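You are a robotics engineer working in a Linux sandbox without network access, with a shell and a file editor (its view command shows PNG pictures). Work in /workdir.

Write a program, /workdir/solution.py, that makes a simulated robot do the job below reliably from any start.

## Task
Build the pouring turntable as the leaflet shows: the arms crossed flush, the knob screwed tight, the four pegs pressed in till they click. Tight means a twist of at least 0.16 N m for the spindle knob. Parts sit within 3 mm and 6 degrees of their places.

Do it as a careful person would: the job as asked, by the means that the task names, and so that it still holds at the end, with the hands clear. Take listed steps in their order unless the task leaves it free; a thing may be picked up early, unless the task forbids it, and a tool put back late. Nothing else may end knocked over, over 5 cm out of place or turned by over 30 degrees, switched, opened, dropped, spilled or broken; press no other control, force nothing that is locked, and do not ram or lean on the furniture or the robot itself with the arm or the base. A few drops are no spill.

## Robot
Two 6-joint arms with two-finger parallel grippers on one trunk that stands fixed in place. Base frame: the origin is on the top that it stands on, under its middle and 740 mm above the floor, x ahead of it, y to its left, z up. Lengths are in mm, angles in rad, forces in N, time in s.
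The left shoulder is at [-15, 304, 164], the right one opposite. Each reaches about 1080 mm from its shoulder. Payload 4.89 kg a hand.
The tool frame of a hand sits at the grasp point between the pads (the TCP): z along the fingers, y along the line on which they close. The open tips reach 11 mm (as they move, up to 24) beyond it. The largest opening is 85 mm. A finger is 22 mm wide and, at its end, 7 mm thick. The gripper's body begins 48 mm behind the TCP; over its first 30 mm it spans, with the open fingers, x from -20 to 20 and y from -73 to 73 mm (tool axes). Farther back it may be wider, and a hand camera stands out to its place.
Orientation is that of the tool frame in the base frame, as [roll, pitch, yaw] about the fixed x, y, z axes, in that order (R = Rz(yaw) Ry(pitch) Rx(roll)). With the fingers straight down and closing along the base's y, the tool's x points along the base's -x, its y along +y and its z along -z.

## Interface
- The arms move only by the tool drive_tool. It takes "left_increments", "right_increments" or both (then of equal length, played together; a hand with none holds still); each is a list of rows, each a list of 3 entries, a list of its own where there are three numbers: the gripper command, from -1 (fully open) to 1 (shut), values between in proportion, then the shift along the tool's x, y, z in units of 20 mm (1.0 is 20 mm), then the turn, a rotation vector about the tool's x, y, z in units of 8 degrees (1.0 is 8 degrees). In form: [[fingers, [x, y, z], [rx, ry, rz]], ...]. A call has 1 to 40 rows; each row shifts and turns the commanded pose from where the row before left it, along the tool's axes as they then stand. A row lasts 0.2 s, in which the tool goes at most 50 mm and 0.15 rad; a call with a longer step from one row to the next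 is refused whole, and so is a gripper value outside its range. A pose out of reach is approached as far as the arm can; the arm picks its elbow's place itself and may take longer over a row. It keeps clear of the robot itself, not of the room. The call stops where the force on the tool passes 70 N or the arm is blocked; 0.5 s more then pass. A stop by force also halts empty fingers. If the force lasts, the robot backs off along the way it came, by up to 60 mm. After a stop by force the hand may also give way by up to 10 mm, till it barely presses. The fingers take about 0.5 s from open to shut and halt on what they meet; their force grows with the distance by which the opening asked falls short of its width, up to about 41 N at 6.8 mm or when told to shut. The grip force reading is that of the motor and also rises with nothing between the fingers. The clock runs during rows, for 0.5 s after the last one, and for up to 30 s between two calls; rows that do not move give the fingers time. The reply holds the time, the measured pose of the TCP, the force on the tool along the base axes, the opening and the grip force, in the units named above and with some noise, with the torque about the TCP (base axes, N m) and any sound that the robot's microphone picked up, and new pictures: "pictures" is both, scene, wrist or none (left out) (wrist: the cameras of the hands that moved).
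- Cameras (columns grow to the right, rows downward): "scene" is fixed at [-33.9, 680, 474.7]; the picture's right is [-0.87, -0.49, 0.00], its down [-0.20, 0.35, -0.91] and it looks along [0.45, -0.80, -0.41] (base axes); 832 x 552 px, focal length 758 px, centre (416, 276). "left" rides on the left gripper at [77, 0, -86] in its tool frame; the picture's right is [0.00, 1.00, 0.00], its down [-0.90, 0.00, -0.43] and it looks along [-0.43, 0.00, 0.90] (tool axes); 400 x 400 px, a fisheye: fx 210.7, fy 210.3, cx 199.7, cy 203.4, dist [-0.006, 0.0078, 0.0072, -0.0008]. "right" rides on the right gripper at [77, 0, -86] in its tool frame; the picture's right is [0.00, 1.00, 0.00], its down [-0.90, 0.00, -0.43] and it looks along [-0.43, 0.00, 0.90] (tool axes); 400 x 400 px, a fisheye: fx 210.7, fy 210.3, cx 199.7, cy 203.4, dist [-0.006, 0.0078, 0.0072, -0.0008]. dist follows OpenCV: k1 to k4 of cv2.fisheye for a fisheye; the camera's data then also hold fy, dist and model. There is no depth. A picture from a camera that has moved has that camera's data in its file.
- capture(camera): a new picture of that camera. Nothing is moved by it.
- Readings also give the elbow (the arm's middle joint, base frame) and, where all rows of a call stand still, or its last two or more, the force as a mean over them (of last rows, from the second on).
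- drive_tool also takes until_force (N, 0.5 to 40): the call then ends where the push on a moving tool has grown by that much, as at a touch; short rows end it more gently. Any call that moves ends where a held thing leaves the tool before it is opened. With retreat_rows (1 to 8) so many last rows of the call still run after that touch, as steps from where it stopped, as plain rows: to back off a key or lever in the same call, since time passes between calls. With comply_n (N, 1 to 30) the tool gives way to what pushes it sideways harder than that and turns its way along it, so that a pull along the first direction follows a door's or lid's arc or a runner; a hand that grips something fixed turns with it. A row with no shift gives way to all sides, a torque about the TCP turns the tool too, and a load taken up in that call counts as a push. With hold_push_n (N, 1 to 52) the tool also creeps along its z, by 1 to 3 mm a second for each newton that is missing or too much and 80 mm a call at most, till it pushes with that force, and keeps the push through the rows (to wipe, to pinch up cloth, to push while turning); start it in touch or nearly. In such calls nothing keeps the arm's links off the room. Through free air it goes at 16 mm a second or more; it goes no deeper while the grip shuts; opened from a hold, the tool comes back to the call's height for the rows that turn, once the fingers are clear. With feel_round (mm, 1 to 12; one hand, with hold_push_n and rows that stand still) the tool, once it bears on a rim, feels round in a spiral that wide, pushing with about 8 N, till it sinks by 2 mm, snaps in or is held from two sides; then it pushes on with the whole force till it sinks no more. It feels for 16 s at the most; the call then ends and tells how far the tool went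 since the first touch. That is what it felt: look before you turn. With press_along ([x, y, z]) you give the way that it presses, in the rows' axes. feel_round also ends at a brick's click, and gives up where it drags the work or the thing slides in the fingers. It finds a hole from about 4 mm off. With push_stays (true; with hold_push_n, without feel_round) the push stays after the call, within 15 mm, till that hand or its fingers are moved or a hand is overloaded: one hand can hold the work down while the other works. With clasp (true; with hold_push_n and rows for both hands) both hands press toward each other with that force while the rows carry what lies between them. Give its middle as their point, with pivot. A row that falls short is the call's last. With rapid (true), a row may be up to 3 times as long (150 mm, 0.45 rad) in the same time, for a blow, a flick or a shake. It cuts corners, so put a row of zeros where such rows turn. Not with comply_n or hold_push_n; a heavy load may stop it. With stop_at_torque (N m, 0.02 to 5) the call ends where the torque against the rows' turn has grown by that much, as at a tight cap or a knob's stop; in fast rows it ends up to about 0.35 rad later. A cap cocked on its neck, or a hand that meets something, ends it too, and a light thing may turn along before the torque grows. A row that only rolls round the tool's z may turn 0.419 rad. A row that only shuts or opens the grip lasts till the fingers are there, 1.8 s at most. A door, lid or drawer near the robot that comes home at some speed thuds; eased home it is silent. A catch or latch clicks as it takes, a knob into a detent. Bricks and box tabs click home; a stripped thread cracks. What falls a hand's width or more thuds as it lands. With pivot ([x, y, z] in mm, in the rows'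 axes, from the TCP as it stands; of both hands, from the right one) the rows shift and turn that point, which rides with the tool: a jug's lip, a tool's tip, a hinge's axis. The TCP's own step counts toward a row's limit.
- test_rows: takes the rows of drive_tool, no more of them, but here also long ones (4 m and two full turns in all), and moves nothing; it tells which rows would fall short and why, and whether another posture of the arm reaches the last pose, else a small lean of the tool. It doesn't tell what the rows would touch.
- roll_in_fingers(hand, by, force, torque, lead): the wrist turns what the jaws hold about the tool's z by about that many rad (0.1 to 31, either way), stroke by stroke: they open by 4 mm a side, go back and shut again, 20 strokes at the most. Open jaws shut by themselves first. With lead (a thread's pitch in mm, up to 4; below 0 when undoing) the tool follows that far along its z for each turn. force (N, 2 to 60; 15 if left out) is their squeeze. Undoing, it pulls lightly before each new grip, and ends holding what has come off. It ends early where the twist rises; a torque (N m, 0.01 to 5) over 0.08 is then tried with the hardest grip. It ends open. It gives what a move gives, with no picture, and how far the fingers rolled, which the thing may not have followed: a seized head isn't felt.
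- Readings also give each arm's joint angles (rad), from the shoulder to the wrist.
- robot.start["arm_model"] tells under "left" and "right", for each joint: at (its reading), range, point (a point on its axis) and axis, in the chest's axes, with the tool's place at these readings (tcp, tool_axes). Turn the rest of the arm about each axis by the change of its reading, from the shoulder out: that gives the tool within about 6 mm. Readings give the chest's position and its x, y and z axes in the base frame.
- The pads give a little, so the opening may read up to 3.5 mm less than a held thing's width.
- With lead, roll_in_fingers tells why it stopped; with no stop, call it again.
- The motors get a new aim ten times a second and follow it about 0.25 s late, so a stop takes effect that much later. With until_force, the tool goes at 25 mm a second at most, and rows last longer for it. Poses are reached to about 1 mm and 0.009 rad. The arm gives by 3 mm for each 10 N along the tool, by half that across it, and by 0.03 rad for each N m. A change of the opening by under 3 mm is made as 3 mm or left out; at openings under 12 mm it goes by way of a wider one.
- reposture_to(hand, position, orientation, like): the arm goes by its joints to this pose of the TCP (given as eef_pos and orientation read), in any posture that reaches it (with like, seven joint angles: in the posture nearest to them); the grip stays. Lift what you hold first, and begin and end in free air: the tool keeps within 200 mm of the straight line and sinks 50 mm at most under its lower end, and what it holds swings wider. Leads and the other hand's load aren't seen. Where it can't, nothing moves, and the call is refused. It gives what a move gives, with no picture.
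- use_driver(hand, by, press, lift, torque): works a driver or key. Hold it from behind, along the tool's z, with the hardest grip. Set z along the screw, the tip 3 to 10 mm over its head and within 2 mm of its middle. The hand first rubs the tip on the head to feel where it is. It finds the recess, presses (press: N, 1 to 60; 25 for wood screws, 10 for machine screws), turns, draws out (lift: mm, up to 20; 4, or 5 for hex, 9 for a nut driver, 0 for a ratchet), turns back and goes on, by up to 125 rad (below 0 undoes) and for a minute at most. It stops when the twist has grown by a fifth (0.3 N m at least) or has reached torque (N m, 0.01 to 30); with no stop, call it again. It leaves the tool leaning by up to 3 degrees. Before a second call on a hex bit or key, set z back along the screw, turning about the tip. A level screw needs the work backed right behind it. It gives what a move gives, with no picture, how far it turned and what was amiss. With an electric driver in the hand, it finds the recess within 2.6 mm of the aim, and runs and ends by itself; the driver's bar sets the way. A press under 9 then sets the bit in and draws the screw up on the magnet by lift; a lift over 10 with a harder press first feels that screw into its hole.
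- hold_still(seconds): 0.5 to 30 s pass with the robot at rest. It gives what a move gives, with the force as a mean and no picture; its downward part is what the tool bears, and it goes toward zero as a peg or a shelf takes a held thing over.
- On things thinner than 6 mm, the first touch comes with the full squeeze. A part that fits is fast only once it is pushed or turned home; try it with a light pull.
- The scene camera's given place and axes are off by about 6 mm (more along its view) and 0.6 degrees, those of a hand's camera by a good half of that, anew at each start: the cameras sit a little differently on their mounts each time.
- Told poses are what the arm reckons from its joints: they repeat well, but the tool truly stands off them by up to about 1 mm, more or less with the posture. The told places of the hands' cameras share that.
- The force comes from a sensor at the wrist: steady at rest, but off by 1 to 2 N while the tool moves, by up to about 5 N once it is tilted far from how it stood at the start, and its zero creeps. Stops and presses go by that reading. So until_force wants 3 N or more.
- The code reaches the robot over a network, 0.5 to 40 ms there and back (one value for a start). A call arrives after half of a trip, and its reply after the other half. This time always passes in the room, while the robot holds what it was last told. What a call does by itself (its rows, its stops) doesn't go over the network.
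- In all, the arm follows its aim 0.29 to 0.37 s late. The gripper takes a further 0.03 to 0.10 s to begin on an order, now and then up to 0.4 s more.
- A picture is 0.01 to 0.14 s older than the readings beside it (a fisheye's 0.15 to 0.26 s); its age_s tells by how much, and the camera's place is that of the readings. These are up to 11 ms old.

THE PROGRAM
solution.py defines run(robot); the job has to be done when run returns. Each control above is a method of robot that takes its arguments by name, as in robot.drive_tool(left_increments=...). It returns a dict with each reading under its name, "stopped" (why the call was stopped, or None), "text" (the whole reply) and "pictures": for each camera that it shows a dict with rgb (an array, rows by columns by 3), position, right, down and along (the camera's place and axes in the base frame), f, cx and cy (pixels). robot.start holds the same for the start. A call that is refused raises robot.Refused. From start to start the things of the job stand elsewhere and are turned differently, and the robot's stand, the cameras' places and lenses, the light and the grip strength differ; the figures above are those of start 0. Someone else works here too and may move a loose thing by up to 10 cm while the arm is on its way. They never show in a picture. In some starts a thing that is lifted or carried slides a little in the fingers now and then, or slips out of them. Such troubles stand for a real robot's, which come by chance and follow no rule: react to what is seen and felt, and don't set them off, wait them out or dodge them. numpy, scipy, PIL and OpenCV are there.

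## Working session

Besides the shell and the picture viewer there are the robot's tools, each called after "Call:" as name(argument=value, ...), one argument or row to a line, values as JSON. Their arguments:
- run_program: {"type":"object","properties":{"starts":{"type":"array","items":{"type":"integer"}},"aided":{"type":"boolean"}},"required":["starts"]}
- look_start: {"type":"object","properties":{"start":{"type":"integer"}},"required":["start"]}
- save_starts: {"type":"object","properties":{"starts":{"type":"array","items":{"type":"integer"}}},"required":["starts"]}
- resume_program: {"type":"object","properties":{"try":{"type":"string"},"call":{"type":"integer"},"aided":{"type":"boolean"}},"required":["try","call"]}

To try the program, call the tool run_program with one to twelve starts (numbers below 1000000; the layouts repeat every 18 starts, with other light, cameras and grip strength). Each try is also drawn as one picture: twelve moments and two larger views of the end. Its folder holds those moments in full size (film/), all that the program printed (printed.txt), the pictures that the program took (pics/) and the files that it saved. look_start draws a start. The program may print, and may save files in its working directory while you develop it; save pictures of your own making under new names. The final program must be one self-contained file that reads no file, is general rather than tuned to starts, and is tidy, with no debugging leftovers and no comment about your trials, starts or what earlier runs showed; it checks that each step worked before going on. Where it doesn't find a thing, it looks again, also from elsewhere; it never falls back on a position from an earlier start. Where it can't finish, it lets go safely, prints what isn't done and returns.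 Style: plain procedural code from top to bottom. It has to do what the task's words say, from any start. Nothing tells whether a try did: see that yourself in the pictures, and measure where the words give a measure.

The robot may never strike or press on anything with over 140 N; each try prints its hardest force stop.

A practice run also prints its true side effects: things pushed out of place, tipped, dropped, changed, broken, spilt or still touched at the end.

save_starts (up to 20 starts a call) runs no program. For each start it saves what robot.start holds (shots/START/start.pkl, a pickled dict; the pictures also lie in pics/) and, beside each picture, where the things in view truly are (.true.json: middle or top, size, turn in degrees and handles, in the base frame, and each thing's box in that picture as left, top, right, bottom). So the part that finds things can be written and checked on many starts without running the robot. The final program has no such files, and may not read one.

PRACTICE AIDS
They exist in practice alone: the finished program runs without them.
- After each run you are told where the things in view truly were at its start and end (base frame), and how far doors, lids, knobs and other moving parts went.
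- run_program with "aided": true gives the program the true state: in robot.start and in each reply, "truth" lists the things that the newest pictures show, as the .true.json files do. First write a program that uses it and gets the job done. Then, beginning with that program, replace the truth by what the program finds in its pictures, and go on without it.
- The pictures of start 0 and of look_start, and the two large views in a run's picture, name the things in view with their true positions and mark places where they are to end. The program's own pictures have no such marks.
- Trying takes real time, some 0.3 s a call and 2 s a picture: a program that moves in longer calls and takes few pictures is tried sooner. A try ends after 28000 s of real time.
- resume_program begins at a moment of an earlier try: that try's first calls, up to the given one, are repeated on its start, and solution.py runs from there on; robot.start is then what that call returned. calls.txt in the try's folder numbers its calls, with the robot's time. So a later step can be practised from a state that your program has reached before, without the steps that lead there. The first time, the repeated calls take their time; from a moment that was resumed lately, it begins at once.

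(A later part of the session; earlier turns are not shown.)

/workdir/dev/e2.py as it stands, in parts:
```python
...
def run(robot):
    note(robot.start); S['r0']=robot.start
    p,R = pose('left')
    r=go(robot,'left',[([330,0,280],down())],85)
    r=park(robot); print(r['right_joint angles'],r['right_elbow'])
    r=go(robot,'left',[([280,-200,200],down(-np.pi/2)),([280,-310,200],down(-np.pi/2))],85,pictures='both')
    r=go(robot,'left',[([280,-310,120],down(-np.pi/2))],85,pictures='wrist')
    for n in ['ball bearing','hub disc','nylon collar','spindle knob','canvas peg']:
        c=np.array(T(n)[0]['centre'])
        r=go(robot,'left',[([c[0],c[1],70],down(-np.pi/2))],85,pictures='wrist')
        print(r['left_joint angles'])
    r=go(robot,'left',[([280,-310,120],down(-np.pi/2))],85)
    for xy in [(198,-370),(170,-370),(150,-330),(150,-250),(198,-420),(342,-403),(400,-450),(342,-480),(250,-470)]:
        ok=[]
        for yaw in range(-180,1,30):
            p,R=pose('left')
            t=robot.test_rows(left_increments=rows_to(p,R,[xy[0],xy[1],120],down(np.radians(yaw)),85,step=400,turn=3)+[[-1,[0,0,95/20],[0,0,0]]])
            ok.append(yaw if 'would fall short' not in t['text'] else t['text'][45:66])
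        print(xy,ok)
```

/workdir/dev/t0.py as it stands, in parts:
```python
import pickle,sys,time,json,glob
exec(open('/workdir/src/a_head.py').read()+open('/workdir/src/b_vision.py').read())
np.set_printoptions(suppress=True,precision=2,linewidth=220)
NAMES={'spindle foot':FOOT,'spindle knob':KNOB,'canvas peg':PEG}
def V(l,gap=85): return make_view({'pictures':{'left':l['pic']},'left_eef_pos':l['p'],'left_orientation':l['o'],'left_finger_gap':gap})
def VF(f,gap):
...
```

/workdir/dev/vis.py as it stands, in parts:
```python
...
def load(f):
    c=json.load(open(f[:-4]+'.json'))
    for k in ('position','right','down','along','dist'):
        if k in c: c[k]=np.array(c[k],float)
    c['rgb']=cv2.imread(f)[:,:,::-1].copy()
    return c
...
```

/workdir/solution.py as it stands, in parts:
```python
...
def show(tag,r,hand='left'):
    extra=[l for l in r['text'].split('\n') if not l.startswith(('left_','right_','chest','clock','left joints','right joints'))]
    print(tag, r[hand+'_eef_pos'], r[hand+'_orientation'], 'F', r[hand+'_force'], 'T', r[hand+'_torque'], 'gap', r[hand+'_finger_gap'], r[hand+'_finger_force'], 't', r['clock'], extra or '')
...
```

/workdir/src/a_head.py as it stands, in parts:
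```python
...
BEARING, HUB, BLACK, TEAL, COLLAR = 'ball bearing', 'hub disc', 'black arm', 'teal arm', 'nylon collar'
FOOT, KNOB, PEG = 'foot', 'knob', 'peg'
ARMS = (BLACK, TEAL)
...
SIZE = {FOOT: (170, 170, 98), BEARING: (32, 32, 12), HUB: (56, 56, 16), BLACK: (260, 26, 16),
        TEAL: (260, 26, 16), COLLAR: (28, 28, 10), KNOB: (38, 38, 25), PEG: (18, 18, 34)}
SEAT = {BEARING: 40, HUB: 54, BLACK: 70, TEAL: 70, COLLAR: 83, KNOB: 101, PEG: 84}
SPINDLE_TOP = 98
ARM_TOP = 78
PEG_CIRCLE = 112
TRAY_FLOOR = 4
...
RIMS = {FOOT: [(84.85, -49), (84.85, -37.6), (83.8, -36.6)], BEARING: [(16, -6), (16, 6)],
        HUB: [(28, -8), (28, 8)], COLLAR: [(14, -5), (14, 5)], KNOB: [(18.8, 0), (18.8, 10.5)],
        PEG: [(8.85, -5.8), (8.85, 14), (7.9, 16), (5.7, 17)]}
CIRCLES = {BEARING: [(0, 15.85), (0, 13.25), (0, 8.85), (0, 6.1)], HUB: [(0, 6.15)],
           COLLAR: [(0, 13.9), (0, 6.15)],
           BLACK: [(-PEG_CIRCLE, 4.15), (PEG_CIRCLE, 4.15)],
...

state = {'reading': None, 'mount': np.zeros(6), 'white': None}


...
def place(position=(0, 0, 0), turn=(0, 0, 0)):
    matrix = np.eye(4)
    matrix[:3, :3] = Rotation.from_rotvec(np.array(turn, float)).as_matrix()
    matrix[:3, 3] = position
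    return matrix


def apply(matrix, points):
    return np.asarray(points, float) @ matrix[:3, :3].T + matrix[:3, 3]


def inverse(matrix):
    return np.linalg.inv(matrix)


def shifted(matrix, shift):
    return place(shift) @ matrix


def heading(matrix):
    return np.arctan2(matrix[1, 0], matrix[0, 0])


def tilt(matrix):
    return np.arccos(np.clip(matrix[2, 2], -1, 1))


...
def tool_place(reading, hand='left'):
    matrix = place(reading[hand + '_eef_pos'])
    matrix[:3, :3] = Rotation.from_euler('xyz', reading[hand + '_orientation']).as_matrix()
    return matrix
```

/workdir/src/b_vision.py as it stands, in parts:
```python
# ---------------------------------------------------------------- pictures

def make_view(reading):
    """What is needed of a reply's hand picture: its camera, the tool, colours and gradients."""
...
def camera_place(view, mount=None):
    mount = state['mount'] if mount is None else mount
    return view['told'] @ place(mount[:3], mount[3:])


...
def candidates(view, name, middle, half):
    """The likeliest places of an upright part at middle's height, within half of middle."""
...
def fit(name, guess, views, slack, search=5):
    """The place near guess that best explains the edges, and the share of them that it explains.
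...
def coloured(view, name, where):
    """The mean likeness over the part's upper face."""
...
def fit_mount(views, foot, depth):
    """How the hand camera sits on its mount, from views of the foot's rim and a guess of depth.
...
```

```bash
cd /workdir; python3 - <<'E'
s=open('src/a_head.py').read()
s=s.replace("BEARING: [(0, 15.85), (0, 13.25), (0, 8.85), (0, 6.1)], HUB: [(0, 6.15)],\n           COLLAR: [(0, 13.9), (0, 6.15)]","BEARING: [(0, 16), (0, 13.35), (0, 8.95), (0, 6.15)], HUB: [(0, 6.15)],\n           COLLAR: [(0, 14), (0, 6.2)]")
s=s.replace("state = {'reading': None, 'mount': np.zeros(6), 'white': None}\n",'''# Gripping: the TCP's height over a part's middle, and how far from its middle an arm is taken.
GRIP_HEIGHT = {BEARING: 20, HUB: 14.5, BLACK: 18, TEAL: 18, COLLAR: 21, KNOB: 22.5, PEG: 23}
ARM_GRIP = 32
TRAVEL = 170

# The axes that the robot's arms swing about, and how far their wrists stand out sideways.
SWING_AXIS = {'left': np.array([60, 420]), 'right': np.array([60, -420])}
WRIST_OFFSET = 134

# Places of the hand (x, y, z, yaw) from which its camera covers the table.
LOOKOUTS = [(330, 0, 240, 0), (320, 270, 200, 0), (290, -300, 200, -np.pi / 2), (290, -120, 200, -np.pi / 2),
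            (400, -200, 200, -np.pi / 2), (230, 60, 220, -np.pi / 2), (330, 170, 200, -np.pi / 2),
            (330, -420, 200, -np.pi / 2)]

state = {}


class Unfinished(Exception):
    """A step can't be done."""
''')
open('src/a_head.py','w').write(s)
E
cat > src/c_motion.py <<'E'

# ---------------------------------------------------------------- moving

def tool():
    return tool_place(state['reading'])


def down(position, yaw, lean=0.0):
    """A place of the tool with the fingers down. At yaw 0 the camera is on the robot's side."""
    return place(position, (0, 0, yaw)) @ np.diag([-1.0, 1, -1, 1]) @ place(turn=(0, lean, 0))


def at_height(where, z):
    return shifted(where, (0, 0, z - where[2, 3]))


def wrap(angle, period=2 * np.pi):
    return (angle + period / 2) % period - period / 2


def hand_yaw(where):
    return np.arctan2(-where[0, 1], where[1, 1])


def wrist_angle(where):
    """The left arm's last joint with the hand at a place."""
    x, y = where[:2, 3] - SWING_AXIS['left']
    return wrap(hand_yaw(where) - np.arctan2(y, x) - np.arcsin(WRIST_OFFSET / np.hypot(x, y)))


def grip_command(opening):
    return float(np.clip(1 - 2 * opening / 85, -1, 1))


def rows_through(start, goals, step, turn=0.14, hand='left'):
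    """Rows along straight lines through the goals, turning the way that the wrist's range allows."""
    rows = []
    for goal in goals:
        spin = wrap(hand_yaw(goal) - hand_yaw(start))
        if hand == 'left':
            spin += 2 * np.pi * round((wrist_angle(goal) - wrist_angle(start) - spin) / (2 * np.pi))
        rest = Rotation.from_matrix((inverse(place(turn=(0, 0, spin)) @ start) @ goal)[:3, :3]).as_rotvec()
        shift = goal[:3, 3] - start[:3, 3]
        count = int(np.ceil(max(np.linalg.norm(shift) / step, (abs(spin) + np.linalg.norm(rest)) / turn, 1)))
        before = start
        for share in np.arange(1, count + 1) / count:
            after = place(turn=(0, 0, share * spin)) @ start @ place(turn=share * rest)
            after[:3, 3] = start[:3, 3] + share * shift
            change, before = inverse(before) @ after, after
            rotation = Rotation.from_matrix(change[:3, :3]).as_rotvec(degrees=True)
            rows.append([grip_command(state['opening']), (change[:3, 3] / 20).tolist(), (rotation / 8).tolist()])
        start = goal
    return rows


def move(goals, opening=None, step=40, rest=1, loaded=False, **options):
    """Drives the left hand through the goals and rests for some rows; gives the last reply.

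    A loaded hand stands off its aim, so it goes on from that aim and not from where it is.
    """
    if opening is not None:
        state['opening'] = opening
    start = state['aim'] if loaded else tool()
    rows = rows_through(start, goals, step) + [[grip_command(state['opening']), [0, 0, 0], [0, 0, 0]]] * rest
    for first in range(0, len(rows), 40):
        last = first + 40 >= len(rows)
        asked = {key: value for key, value in options.items() if last or key != 'pictures'}
        state['reading'] = state['robot'].drive_tool(left_increments=rows[first:first + 40], **asked)
        if state['reading']['stopped']:
            break
    ended_early = state['reading']['stopped'] or 'hold_push_n' in options
    state['aim'] = tool() if ended_early else (goals[-1] if goals else start)
    return state['reading']


def distance(first, second):
    return np.linalg.norm(first[:3, 3] - second[:3, 3])


def look(goals=(), **options):
    """Goes through the goals, lets the hand come to rest and gives its camera's view."""
    reading = move(list(goals), rest=2, pictures='wrist', **options)
    if 'left' not in (reading['pictures'] or {}):
        reading = {**reading, 'pictures': state['robot'].capture(camera='left')['pictures']}
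    return make_view(reading)


def way_to(goal):
    """Goals that lead the hand to a place at a height that clears everything on the table."""
    here = tool()
    if np.linalg.norm(here[:2, 3] - goal[:2, 3]) < 8 and abs(wrap(hand_yaw(here) - hand_yaw(goal))) < 0.2:
        return [goal]
    height = max(TRAVEL, min(here[2, 3], goal[2, 3]))
    return ([at_height(here, height)] * int(here[2, 3] < height - 5)
            + [at_height(goal, height)] * int(goal[2, 3] < height - 5) + [goal])


def reachable(goals):
    if any(abs(wrist_angle(goal)) > 2.9 for goal in goals):
        return False
    rows = rows_through(tool(), goals, step=120, turn=0.5)
    return 'would fall short' not in state['robot'].test_rows(left_increments=rows[:40])['text']


def park_right_arm():
    """Swings the idle arm round to the side, out of the working arm's way."""
    start = tool_place(state['reading'], 'right')
    first = state['reading']['right_joint angles'][0]
    goals = [at_height(start, 235)]
    for angle in np.linspace(first, -2.7, 11)[1:]:
        xy = SWING_AXIS['right'] + apply(place(turn=(0, 0, angle)), (430, WRIST_OFFSET, 0))[:2]
        goals.append(down((*xy, 235), hand_yaw(start) + angle - first))
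    rows = rows_through(start, goals, step=48, hand='right')
    for first in range(0, len(rows), 40):
        state['reading'] = state['robot'].drive_tool(right_increments=rows[first:first + 40])

E
cat > src/d_find.py <<'E'

# ---------------------------------------------------------------- finding things

def lookout(spot):
    return look(way_to(down(spot[:3], spot[3])))


def view_middle(view, z):
    """The point at height z in the middle of the picture's free part."""
    eye = camera_place(view)
    ray = eye[:3, :3] @ (0, -0.3, 1)
    return eye[:3, 3] + ray * (z - eye[2, 3]) / ray[2]


def fit_upright(name, guess, views, slack=5, search=5):
    """Fits a part that lies level at guess's height."""
    turns = np.radians([0, 15, 30]) if name == KNOB else [0]
    yaw_slack = 0.2 if name == KNOB else 0.06 if name in ARMS else 0
    fits = [fit(name, guess @ place(turn=(0, 0, turn)), views, (slack, slack, 0, 0, 0, yaw_slack), search)
            for turn in turns]
    return max(fits, key=lambda result: result[1])


def spot_parts(view, name, floor):
    """The places of upright parts of one kind that show in a view, the surest first."""
    height = SIZE[name][2]
    top = RIMS[name][-1][1] if name in RIMS else height / 2
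    found = []
    for guess in candidates(view, name, view_middle(view, floor + height / 2 + top), 200):
        where, quality = fit_upright(name, shifted(guess, (0, 0, -top)), [view])
        if quality > 0.62 and coloured(view, name, where) > 0.6:
            found.append((quality, where))
    kept = []
    for _, where in sorted(found, key=lambda item: -item[0]):
        if all(distance(where, other) > 12 for other in kept):
            kept.append(where)
    return kept


def note_parts(view):
    """Takes in where the loose parts lie that show in a view."""
    for name in dict.fromkeys(state['to do']):
        found = [where for where in spot_parts(view, name, 7 if name == PEG else TRAY_FLOOR)
                 if np.linalg.norm(where[:2, 3] - state['foot'][:2, 3]) > 20]
        if name == PEG:
            found += [old for old in state['loose'][name] if all(distance(old, new) > 12 for new in found)]
        if found:
            state['loose'][name] = found if name == PEG else found[:1]


def find_part(name):
    """Looks over the table for a part, beginning near where it was last seen."""
    near = state['last seen'].get(name, LOOKOUTS[1 if name in ARMS else 2][:2])
    for spot in sorted(LOOKOUTS, key=lambda spot: np.linalg.norm(np.subtract(spot[:2], near))):
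        if state['loose'][name]:
            break
        note_parts(lookout(spot))
    if not state['loose'][name]:
        raise Unfinished(f"the {name} can't be found")
    return state['loose'][name][0]


def find_foot():
    for spot in LOOKOUTS:
        view = lookout(spot)
        for guess in candidates(view, FOOT, view_middle(view, 12), 200):
            where, quality = fit(FOOT, at_height(guess, 49), [view], (10, 10, 10, 0, 0, 0))
            if quality > 0.6 and coloured(view, FOOT, where) > 0.4:
                state['foot'] = at_height(where, 49)
                return
    raise Unfinished("the foot can't be found")


def calibrate_camera():
    """Looks at the foot from all round to learn how the camera sits on the hand."""
    for _ in range(3):
        find_foot()
        views = []
        for yaw, lean, reach, side in ((0, 0, 120, 0), (0, -0.35, 125, 0), (-1, 0, 200, 0), (-2, 0.3, 150, 0),
                                       (-3, 0, 125, 0), (-2, 0, 125, 50), (-1, 0, 125, -50), (0, 0, 200, 0),
                                       (1, 0, 130, 0)):
            goal = down((*state['foot'][:2, 3], 0), yaw, lean) @ place((0, side, -reach))
            views.append(look([goal]))
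        fits = [fit_mount(views, state['foot'], depth) for depth in (-9, -6, -3, 0, 3, 6, 9)]
        error, state['mount'], state['foot'] = min(fits, key=lambda result: result[0])
        if error < 0.2:
            return
        state['mount'] = np.zeros(6)
    raise Unfinished("the hand's camera can't be calibrated")


def see_foot(view):
    """Brings the foot's place up to date; tells whether it shows where it was."""
    where, quality = fit(FOOT, state['foot'], [view], (4, 4, 0, 0, 0, 0), 6)
    if quality > 0.45:
        state['foot'] = where
    return quality > 0.45

E
cat > src/e_steps.py <<'E'

# ---------------------------------------------------------------- picking up

def open_width(name):
    return 36 if name == PEG else SIZE[name][1] + 24


def grip_at(name, where, yaw):
    """The tool's place for taking an upright part; an arm's middle comes to lie under the camera."""
    back = ARM_GRIP if name in ARMS else 0
    return down(where[:3, 3], yaw) @ place((-back, 0, -GRIP_HEIGHT[name]))


def finger_room(name, where, yaw):
    """How far the open fingers would stay from the other loose parts."""
    fingers = apply(grip_at(name, where, yaw), [(0, side * (open_width(name) / 2 + 6), 0) for side in (-1, 1)])
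    room = 25.0
    for other, places in state['loose'].items():
        for there in places:
            if distance(there, where) > 10:
                local = np.abs(apply(inverse(there), fingers)[:, :2])
                local[:, 0] = np.maximum(local[:, 0] - (SIZE[other][0] - SIZE[other][1]) / 2, 0)
                room = min(room, np.linalg.norm(local, axis=1).min() - SIZE[other][1] / 2 - 13)
    return room


def choose_yaw(name, where, avoid):
    """A heading of the hand that reaches the part and leaves the fingers room."""
    if name in ARMS:
        yaws = [wrap(heading(where), np.pi), wrap(heading(where), np.pi) - np.pi]
    else:
        yaws = sorted(np.radians(np.arange(-255, 105, 15)),
                      key=lambda yaw: 6 * abs(yaw + np.pi / 2) - min(finger_room(name, where, yaw), 15))
    yaws = sorted(yaws, key=lambda yaw: sum(abs(wrap(yaw - bad, np.pi)) < 0.5 for bad in avoid))
    for yaw in yaws:
        grip = grip_at(name, where, yaw)
        if reachable(way_to(shifted(grip, (0, 0, 45))) + [grip]):
            return yaw
    raise Unfinished(f'the {name} lies out of reach')


def forget(name):
    where = state['loose'][name].pop(0)
    state['last seen'][name] = where[:2, 3]


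def still_gripped(name):
    return abs(state['reading']['left_finger_gap'] - SIZE[name][1] + 1) < 4.5


def pick_up(name):
    """Takes a part off the table; gives its place in the tool's frame."""
    blocked = []
    for _ in range(8):
        where = find_part(name)
        yaw = choose_yaw(name, where, blocked)
        view = look(way_to(shifted(grip_at(name, where, yaw), (0, 0, 45))), opening=open_width(name))
        where, quality = fit_upright(name, where, [view], search=10)
        if quality < 0.55 or coloured(view, name, where) < 0.3:
            forget(name)
            continue
        if name in ARMS:
            yaw += wrap(heading(where) - yaw, np.pi)
        grip = grip_at(name, where, yaw)
        move([shifted(grip, (0, 0, 35))], rest=0)
        stopped = move([grip], step=10, rest=0, until_force=8)['stopped']
        view = look()
        where, quality = fit_upright(name, where, [view], search=3)
        if stopped or quality < 0.45 or distance(grip_at(name, where, yaw), tool()) > 4:
            blocked += [yaw] if stopped else []
            move([shifted(tool(), (0, 0, 45))])
            forget(name)
            continue
        move([], opening=0, rest=3)
        view = look()
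        forget(name)
        if still_gripped(name):
            held = inverse(view['tool']) @ fit_upright(name, where, [view], 3, search=4)[0]
            move([shifted(tool(), (0, 0, 20))], step=8, rest=0)
            return held
        move([], opening=open_width(name), rest=3)
        move([shifted(tool(), (0, 0, 45))])
    raise Unfinished(f"the {name} can't be picked up")


def see_held(name, view, held):
    """The part's place in the tool's frame as a view shows it, or None if it has left the fingers."""
    if not still_gripped(name):
        return None
    return inverse(view['tool']) @ fit_upright(name, view['tool'] @ held, [view], 1, search=2)[0]


# ---------------------------------------------------------------- the spindle

def on_spindle(z, yaw):
    return place((*state['foot'][:2, 3], z), (0, 0, yaw))


def carrying(held, where):
    """The tool's place that brings a held part to where."""
    return where @ inverse(held)


def see_arm(name, view, yaw):
    """An arm's place on the spindle, looked for about a heading, and how well it fits."""
    fits = [fit(name, on_spindle(SEAT[name], yaw + turn), [view], (0.4, 0.4, 0.5, 0.005, 0.015, 0.06), 0)
            for turn in np.radians(np.arange(-12, 13, 3))]
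    return max(fits, key=lambda result: result[1])


def hover_over_spindle(name, held, yaw):
    """Holds a part over the spindle, ready to go down. Gives its place in the tool and its heading."""
    top = SPINDLE_TOP + SIZE[name][2] / 2
    for _ in range(3):
        spin = heading(down((0, 0, 0), yaw) @ held)
        view = look(way_to(carrying(held, on_spindle(top + 25, spin))))
        held = see_held(name, view, held)
        if held is None:
            return None, None
        if not see_foot(view):
            find_foot()
            continue
        if name == TEAL:
            black, quality = see_arm(BLACK, view, state['cross'])
            state['cross'] = heading(black)
            spin += wrap(state['cross'] + np.pi / 2 - spin, np.pi)
        view = look([carrying(held, on_spindle(top + 4, spin))])
        return see_held(name, view, held), spin
    raise Unfinished("the foot doesn't stay in sight")


def lower(name, held, spin, z):
    """Lowers the held part along the spindle till it touches; gives the height of its middle."""
    move([carrying(held, on_spindle(z, spin))], step=5, rest=0, until_force=4)
    return (tool() @ held)[2, 3]


def feel_for_fit():
    move([], rest=3, hold_push_n=7, feel_round=4)


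def let_go(name):
    move([], opening=SIZE[name][1] + 16, rest=3)
    move([at_height(tool(), 150)], step=20, rest=0)


def thread_on(name, held, yaw):
    """Slides a held ring or arm down the spindle to its seat; tells whether it stayed in the hand."""
    for _ in range(5):
        held, spin = hover_over_spindle(name, held, yaw)
        if held is None:
            return False
        height = lower(name, held, spin, SEAT[name] - 4)
        for _ in range(2):
            if height - SIZE[name][2] / 2 > 82:
                feel_for_fit()
                move([at_height(tool(), tool()[2, 3] + SEAT[name] - 4 - (tool() @ held)[2, 3])],
                     step=5, rest=0, until_force=4)
                height = (tool() @ held)[2, 3]
        if abs(height - SEAT[name]) < 2.5:
            if name == BLACK:
                state['cross'] = heading(tool() @ held)
            let_go(name)
            return True
        move([shifted(tool(), (0, 0, SPINDLE_TOP + 30 - height))], step=8)
    raise Unfinished(f"the {name} doesn't go down to its seat")


def screw_knob(held):
    """Sets the held knob on the thread and screws it tight; tells whether it stayed in the hand."""
    held, spin = hover_over_spindle(KNOB, held, -np.pi / 4)
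    if held is None:
        return False
    lower(KNOB, held, spin, SEAT[KNOB])
    for _ in range(7):
        state['reading'] = state['robot'].roll_in_fingers(hand='left', by=12, lead=1.25, torque=0.22)
        if 'rose to the torque' in state['reading']['text']:
            break
    else:
        raise Unfinished("the knob doesn't get tight")
    let_go(KNOB)
    return True


# ---------------------------------------------------------------- the pegs

def hole_place(arm, yaw):
    """The top of the arm's end hole toward a heading, with x pointing outward."""
    flip = np.pi * (abs(wrap(heading(arm) - yaw)) > np.pi / 2)
    top = arm @ place(turn=(0, 0, flip)) @ place((PEG_CIRCLE, 0, SIZE[BLACK][2] / 2))
    return place((*top[:2, 3], ARM_TOP), (0, 0, heading(top)))


def peg_over(hole, held, out, z, lean):
    """The tool's place with the peg's tip out and z from the hole, its top leaning outward."""
    peg = hole @ place((out, 0, z), (0, np.radians(lean), 0)) @ place((0, 0, SIZE[PEG][2] / 2))
    return carrying(held, peg)


def tip_depth(hole, held):
    return ARM_TOP - apply(tool() @ held, (0, 0, -SIZE[PEG][2] / 2))[2]


def force_in(frame):
    return frame[:3, :3].T @ state['reading']['left_force']


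def enter_hole(hole, held):
    """Dips the leaning stem's edge into the hole, slides it to the wall and rights it."""
    lean = -14
    move([peg_over(hole, held, 2.5, 6, lean)], step=8, rest=2)
    zero = force_in(hole)
    move([peg_over(hole, held, 2.5, -5, lean)], step=3, rest=0)
    for out in np.arange(1.2, -2.5, -0.7):
        move([peg_over(hole, held, out, -6.5, lean)], loaded=True, rest=2)
        if force_in(hole)[0] - zero[0] > 3.5:
            break
    move([peg_over(hole, held, out + 0.6 * share, -6.5 - 2.5 * share, lean + (3 - lean) * share)
          for share in np.linspace(0, 1, 8)[1:]], loaded=True)
    move([peg_over(hole, held, out + 1, -18, 3)], step=2, loaded=True, rest=0, until_force=4)
    move([], rest=2)
    return tip_depth(hole, held) - 0.45 * (force_in(hole)[2] - zero[2]) > 8.5


def press_home():
    """Presses the peg down step by step; tells whether it clicked."""
    for _ in range(12):
        reading = move([shifted(state['aim'], (0, 0, -2))], loaded=True, rest=2)
        if 'snap' in reading['text']:
            return True
        if reading['left_force'][2] > 24:
            break
    return False


def set_peg(held, quarter):
    """Presses the held peg into the hole at a quarter of the cross; tells whether it stayed in the hand."""
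    name = ARMS[quarter % 2]
    held = held @ place(turn=(0, 0, -heading(down((0, 0, 0), 0) @ held)))
    for _ in range(10):
        yaw = state['cross'] + quarter * np.pi / 2
        hole = hole_place(on_spindle(SEAT[name], yaw), yaw)
        view = look(way_to(peg_over(hole, held, 0, 24, 0)))
        held = see_held(PEG, view, held)
        if held is None:
            return False
        see_foot(view)
        arm, quality = see_arm(name, view, yaw)
        hole = hole_place(arm, yaw)
        state['cross'] = heading(hole) - quarter * np.pi / 2
        if enter_hole(hole, held) and press_home():
            move([shifted(state['aim'], (0, 0, 16))], step=3, loaded=True)
            let_go(PEG)
            return True
        move([shifted(state['aim'], (0, 0, 30))], step=5, loaded=True, rest=0)
    raise Unfinished("a peg doesn't go into its hole")


# ---------------------------------------------------------------- the job

def build():
    move(way_to(down(LOOKOUTS[0][:3], 0)))
    park_right_arm()
    calibrate_camera()
    while state['to do']:
        name = state['to do'][0]
        for _ in range(4):
            held = pick_up(name)
            if name == PEG:
                done = set_peg(held, len(state['to do']) - 2)
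            elif name == KNOB:
                done = screw_knob(held)
            else:
                done = thread_on(name, held, 0 if name == BLACK else -np.pi / 2)
            if done:
                break
        else:
            raise Unfinished(f'the {name} keeps slipping from the fingers')
        state['to do'].pop(0)


def run(robot):
    order = [BEARING, HUB, BLACK, TEAL, COLLAR, KNOB, PEG, PEG, PEG, PEG]
    state.update({'robot': robot, 'reading': robot.start, 'opening': 85, 'mount': np.zeros(6), 'white': None,
                  'to do': order, 'loose': {name: [] for name in order}, 'last seen': {}})
    try:
        build()
    except (Unfinished, robot.Refused) as trouble:
        print(f"Not finished: {trouble}. Still to fit: {', '.join(state['to do'])}.")
    lookout(LOOKOUTS[0])
E
cat > dev/wrap.py <<'E'

# ======== practice wrapper
import pickle, time as _time, traceback, functools
np.set_printoptions(suppress=True, precision=2, linewidth=250)
_LOG=open('log.txt','w'); _CALLS=[]; _DEPTH=[0]
def log(*a): print('  '*_DEPTH[0]+' '.join(str(x) for x in a),file=_LOG,flush=True)
def _fmt(x):
    if isinstance(x,np.ndarray) and x.shape==(4,4):
        return f"<{x[0,3]:.1f},{x[1,3]:.1f},{x[2,3]:.1f} h{np.degrees(heading(x)):.1f} t{np.degrees(tilt(x)):.1f}>"
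    if isinstance(x,dict): return 'view' if 'told' in x else 'dict'
    if isinstance(x,(list,tuple)): return '['+', '.join(_fmt(v) for v in x)+']'
    if isinstance(x,(float,np.floating)): return f'{x:.2f}'
    return str(x)
def _trace(name,enter=False):
    f=globals()[name]
    def g(*a,**k):
        if enter: log('>>',name,_fmt(a))
        _DEPTH[0]+=1
        try: r=f(*a,**k)
        finally: _DEPTH[0]-=1
        log('<<' if enter else '==',name,'' if enter else _fmt(a),'->',_fmt(r)); return r
    globals()[name]=g
class _Proxy:
    def __init__(s,r): s.r=r; s.start=r.start; s.Refused=r.Refused; s.n=0; s.pics=0
    def __getattr__(s,name):
        f=getattr(s.r,name)
        def g(**k):
            r=f(**k); s.n+=1
            if name=='test_rows':
                log(f'#{s.n} test_rows',r['text'][:160].replace('\n',' ')); return r
            extra=[l[:230] for l in r['text'].split('\n') if l and not l.startswith(('left_','right_','chest','clock','left joints','right joints','picture','truth'))]
            opts={a:(len(b) if 'incr' in a else b) for a,b in k.items()}
            if 'left_eef_pos' in r:
                T=tool_place(r)
                log(f"#{s.n} {name[:5]} {list(opts.values())} t{r['clock']:.0f} {r['left_eef_pos']} y{np.degrees(hand_yaw(T)):.1f} F{r['left_force']} gap{r['left_finger_gap']}",*extra)
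            rec={a:b for a,b in r.items() if a not in('pictures',)}; rec.update(call=s.n,kind=name,opts=opts,mount=state.get('mount'),white=state.get('white'),todo=list(state.get('to do',[])))
            for cam,p in (r.get('pictures') or {}).items():
                s.pics+=1; rec['pic']={a:b for a,b in p.items() if a!='rgb'}; rec['png']=cv2.imencode('.png',np.asarray(p['rgb']))[1]
                if r.get('truth') and state.get('to do') and 'left_eef_pos' in r:
                    for t in r['truth']:
                        n={'spindle foot':FOOT,'spindle knob':KNOB,'canvas peg':PEG}.get(t['name'],t['name'])
                        if n==state['to do'][0] and np.linalg.norm(np.subtract(t['centre'],T[:3,3]))<70:
                            log('     truth',n,t['centre'],'yaw',t['yaw'],'tilt',t['tilt'],'in tool',apply(inverse(T),t['centre']).round(1))
            _CALLS.append(rec); return r
        return g
for _n in ('pick_up','thread_on','screw_knob','set_peg','enter_hole','press_home','find_part','calibrate_camera','hover_over_spindle'): _trace(_n,True)
for _n in globals().get('_TRACED',('see_held','see_foot','see_arm','choose_yaw','spot_parts','lower')): _trace(_n)
_fu=fit_upright
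def fit_upright(name,guess,views,*a,**k):
    r=_fu(name,guess,views,*a,**k)
    if a or k: log('   fit',name,_fmt(r))
    return r
_run=run
def run(robot):
    p=_Proxy(robot)
    try: _run(p)
    except Exception: log(traceback.format_exc()); print(traceback.format_exc()[-900:])
    log('mount',state['mount']); print('left',state['to do'],'clock',state['reading']['clock'],'calls',p.n,'pics',p.pics)
    pickle.dump(_CALLS,open('calls.pkl','wb'))
E
cat > mk.sh <<'E'
#!/bin/sh
cd /workdir
cat src/a_head.py src/b_vision.py src/c_motion.py src/d_find.py src/e_steps.py > solution.py
[ "$1" = dev ] && cat dev/wrap.py $2 >> solution.py
python3 -m py_compile solution.py && wc -l solution.py
E
chmod +x mk.sh; ./mk.sh dev
sed -i "s#^np.set_print#state.update({'mount':np.zeros(6),'white':None})\nnp.set_print#; s#open('/workdir/src/b_vision.py').read())#''.join(open(f).read() for f in sorted(glob.glob('/workdir/src/[b-z]_*.py'))))#" dev/t0.py
cat > /tmp/c2.py <<'E'
exec(open('/workdir/dev/t0.py').read())
for st in (0,1,4,10,12,17):
    L=pickle.load(open(f'/workdir/runs/009_start{st}/log.pkl','rb'))
    state['mount']=np.zeros(6); state['white']=None
    v=[V(l) for l in L]
    c=candidates(v[0],FOOT,view_middle(v[0],12),200)[0]
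    f,q=fit(FOOT,at_height(c,49),[v[0]],[10,10,10,0,0,0]); print(st,q,coloured(v[0],FOOT,f)); f[2,3]=49
    R=[fit_mount(v[1:10],f,d) for d in (-6,-3,0,3,6)]
    e,state['mount'],state['foot']=min(R,key=lambda r:r[0])
    order=[BEARING, HUB, BLACK, TEAL, COLLAR, KNOB, PEG, PEG, PEG, PEG]
    state.update({'to do':order,'loose':{n:[] for n in order}})
    t=time.time(); note_parts(v[18]); note_parts(v[10]); print(time.time()-t)
    T={}
    for i in (10,18):
        for t in L[i]['truth']: T.setdefault(NAMES.get(t['name'],t['name']),[]).append(t['centre'])
    for n,ws in state['loose'].items(): print('  ',n,[min(np.linalg.norm(w[:3,3]-c) for c in T[n]).round(1) for w in ws],end='')
    print()
E
python3 /tmp/c2.py
```

```text
910 solution.py
0 1.0 1.0
3.701986789703369
   ball bearing [np.float64(1.0)]   hub disc [np.float64(1.8)]   black arm [np.float64(1.5)]   teal arm [np.float64(1.0)]   nylon collar [np.float64(0.6)]   knob [np.float64(1.3)]   peg [np.float64(0.9), np.float64(0.9), np.float64(0.6), np.float64(0.7)]
1 1.0 1.0
3.929647922515869
   ball bearing [np.float64(0.9)]   hub disc [np.float64(0.9)]   black arm [np.float64(0.5)]   teal arm [np.float64(1.0)]   nylon collar [np.float64(0.3)]   knob [np.float64(1.0)]   peg [np.float64(0.8), np.float64(0.9), np.float64(0.7), np.float64(1.1)]
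4 1.0 1.0
3.820723295211792
   ball bearing [np.float64(1.9)]   hub disc [np.float64(1.0)]   black arm [np.float64(1.4)]   teal arm [np.float64(1.1)]   nylon collar [np.float64(1.5)]   knob [np.float64(1.3)]   peg [np.float64(1.2), np.float64(0.9), np.float64(1.5), np.float64(1.8)]
10 1.0 0.9744976758956909
4.287733793258667
   ball bearing [np.float64(1.8)]   hub disc [np.float64(1.2)]   black arm [np.float64(1.3)]   teal arm [np.float64(1.5)]   nylon collar [np.float64(1.4)]   knob [np.float64(2.2)]   peg [np.float64(2.0), np.float64(1.4), np.float64(1.8), np.float64(1.7)]
12 1.0 1.0
3.9427597522735596
   ball bearing [np.float64(1.0)]   hub disc [np.float64(1.4)]   black arm [np.float64(2.0)]   teal arm [np.float64(1.1)]   nylon collar [np.float64(0.5)]   knob [np.float64(1.4)]   peg [np.float64(1.0), np.float64(1.6), np.float64(1.3), np.float64(2.0)]
17 1.0 1.0
3.895437002182007
   ball bearing [np.float64(2.1)]   hub disc [np.float64(1.7)]   black arm [np.float64(1.6)]   teal arm [np.float64(0.8)]   nylon collar [np.float64(1.4)]   knob [np.float64(1.8)]   peg [np.float64(1.7), np.float64(1.3), np.float64(1.2), np.float64(1.5)]
```

Call:
run_program(
  starts=[18,22,28],
  aided=true,
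)

```text
start 18: the program ran to its end; ended at 207 s after 106 calls; force stops 0; side effects: spin high is still touched; picture: runs/013_start18/film.png
truly, at the start (base frame, mm): spindle foot middle [331.0, -23.0, 49.0], turned -2.0 degrees; ball bearing middle [194.0, -270.0, 10.0], turned 89.0 degrees; hub disc middle [198.0, -370.0, 12.0], turned 89.0 degrees; nylon collar middle [269.0, -272.0, 9.0], turned 89.0 degrees; black arm middle [323.0, 261.0, 12.0], turned 175.0 degrees; teal arm middle [316.0, 192.0, 12.0], turned 175.0 degrees; spindle knob middle [278.0, -372.0, 17.0], turned 89.0 degrees; canvas peg middle [345.0, -253.0, 24.0], turned 89.0 degrees; canvas peg middle [344.0, -303.0, 24.0], turned 89.0 degrees; canvas peg middle [343.0, -353.0, 24.0], turned 89.0 degrees; canvas peg middle [342.0, -403.0, 24.0], turned 89.0 degrees; turntable leaflet middle [596.0, -11.0, 133.0], turned -92.0 degrees; turntable parts tray middle [268.0, -327.0, 9.0], turned -91.0 degrees; turntable arms tray middle [319.0, 227.0, 6.0], turned -95.0 degrees
truly, at the end (base frame, mm): spindle foot middle [331.0, -23.0, 49.0], turned -2.0 degrees; hub disc middle [331.0, -23.0, 54.0], turned 134.0 degrees; nylon collar middle [269.0, -272.0, 9.0], turned 89.0 degrees; black arm middle [331.0, -23.0, 70.0], turned 180.0 degrees; teal arm middle [299.0, -1.0, 222.0], turned 180.0 degrees; spindle knob middle [278.0, -372.0, 17.0], turned 89.0 degrees; canvas peg middle [345.0, -253.0, 24.0], turned 89.0 degrees; canvas peg middle [344.0, -303.0, 24.0], turned 89.0 degrees; canvas peg middle [343.0, -353.0, 24.0], turned 89.0 degrees; canvas peg middle [342.0, -403.0, 24.0], turned 89.0 degrees; turntable leaflet middle [596.0, -11.0, 133.0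], turned -92.0 degrees; turntable arms tray middle [319.0, 227.0, 6.0], turned -95.0 degrees; turntable parts tray middle [268.0, -327.0, 9.0], turned -91.0 degrees
Not finished: the teal arm doesn't go down to its seat. Still to fit: teal arm, nylon collar, knob, peg, peg, peg, peg.
left ['teal arm', 'nylon collar', 'knob', 'peg', 'peg', 'peg', 'peg'] clock 206.6 calls 106 pics 49

start 22: the program ran to its end; ended at 568 s after 216 calls; force stops 0; side effects: none; picture: runs/013_start22/film.png
truly, at the start (base frame, mm): spindle foot middle [230.0, 65.0, 49.0], turned -74.0 degrees; ball bearing middle [211.0, -194.0, 10.0], turned 94.0 degrees; hub disc middle [224.0, -293.0, 12.0], turned 94.0 degrees; nylon collar middle [286.0, -188.0, 9.0], turned 94.0 degrees; black arm middle [313.0, 349.0, 12.0], turned -168.0 degrees; teal arm middle [328.0, 281.0, 12.0], turned -168.0 degrees; spindle knob middle [304.0, -287.0, 17.0], turned 94.0 degrees; canvas peg middle [360.0, -162.0, 24.0], turned 94.0 degrees; canvas peg middle [363.0, -212.0, 24.0], turned 94.0 degrees; canvas peg middle [367.0, -262.0, 24.0], turned 94.0 degrees; canvas peg middle [371.0, -312.0, 24.0], turned 94.0 degrees; turntable leaflet middle [560.0, -45.0, 133.0], turned -87.0 degrees; turntable parts tray middle [290.0, -243.0, 9.0], turned -86.0 degrees; turntable arms tray middle [320.0, 315.0, 6.0], turned -78.0 degrees
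truly, at the end (base frame, mm): spindle foot middle [229.0, 66.0, 49.0], turned -75.0 degrees; ball bearing middle [229.0, 66.0, 40.0], turned 92.0 degrees; hub disc middle [229.0, 66.0, 54.0], turned 122.0 degrees; nylon collar middle [229.0, 66.0, 83.0], turned 94.0 degrees; black arm middle [230.0, 66.0, 70.0], turned -179.0 degrees; teal arm middle [229.0, 66.0, 70.0], turned 91.0 degrees; spindle knob middle [229.0, 66.0, 101.0], turned 131.0 degrees; canvas peg middle [232.0, -47.0, 85.0], turned 97.0 degrees; canvas peg middle [117.0, 64.0, 85.0], turned 6.0 degrees; canvas peg middle [227.0, 178.0, 85.0], turned -84.0 degrees; canvas peg middle [342.0, 68.0, 84.0], turned -174.0 degrees; turntable leaflet middle [560.0, -45.0, 133.0], turned -87.0 degrees; turntable parts tray middle [291.0, -243.0, 9.0], turned -86.0 degrees; turntable arms tray middle [320.0, 315.0, 6.0], turned -78.0 degrees
left [] clock 568.0 calls 216 pics 61

start 28: the program ran to its end; ended at 196 s after 86 calls; force stops 0; side effects: spin high is still touched; picture: runs/013_start28/film.png
truly, at the start (base frame, mm): spindle foot middle [366.0, 14.0, 49.0], turned -153.0 degrees; ball bearing middle [191.0, -215.0, 10.0], turned 98.0 degrees; hub disc middle [210.0, -314.0, 12.0], turned 98.0 degrees; nylon collar middle [265.0, -205.0, 9.0], turned 98.0 degrees; black arm middle [327.0, 323.0, 12.0], turned -179.0 degrees; teal arm middle [328.0, 253.0, 12.0], turned -179.0 degrees; spindle knob middle [290.0, -302.0, 17.0], turned 98.0 degrees; canvas peg middle [336.0, -174.0, 24.0], turned 98.0 degrees; canvas peg middle [344.0, -223.0, 24.0], turned 98.0 degrees; canvas peg middle [351.0, -273.0, 24.0], turned 98.0 degrees; canvas peg middle [358.0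, -322.0, 24.0], turned 98.0 degrees; turntable leaflet middle [599.0, 15.0, 133.0], turned -90.0 degrees; turntable parts tray middle [273.0, -259.0, 9.0], turned -82.0 degrees; turntable arms tray middle [327.0, 288.0, 6.0], turned -89.0 degrees
truly, at the end (base frame, mm): spindle foot middle [366.0, 14.0, 49.0], turned -153.0 degrees; ball bearing middle [366.0, 14.0, 40.0], turned 114.0 degrees; hub disc middle [366.0, 14.0, 54.0], turned 131.0 degrees; nylon collar middle [265.0, -205.0, 9.0], turned 98.0 degrees; black arm middle [366.0, 14.0, 70.0], turned -176.0 degrees; teal arm middle [297.0, -1.0, 222.0], turned -180.0 degrees; spindle knob middle [290.0, -302.0, 17.0], turned 98.0 degrees; canvas peg middle [336.0, -174.0, 24.0], turned 98.0 degrees; canvas peg middle [344.0, -223.0, 24.0], turned 98.0 degrees; canvas peg middle [351.0, -273.0, 24.0], turned 98.0 degrees; canvas peg middle [358.0, -322.0, 24.0], turned 98.0 degrees; turntable leaflet middle [599.0, 15.0, 133.0], turned -90.0 degrees; turntable parts tray middle [273.0, -259.0, 9.0], turned -82.0 degrees; turntable arms tray middle [327.0, 288.0, 6.0], turned -89.0 degrees
Not finished: the teal arm doesn't go down to its seat. Still to fit: teal arm, nylon collar, knob, peg, peg, peg, peg.
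left ['teal arm', 'nylon collar', 'knob', 'peg', 'peg', 'peg', 'peg'] clock 195.9 calls 86 pics 41
```

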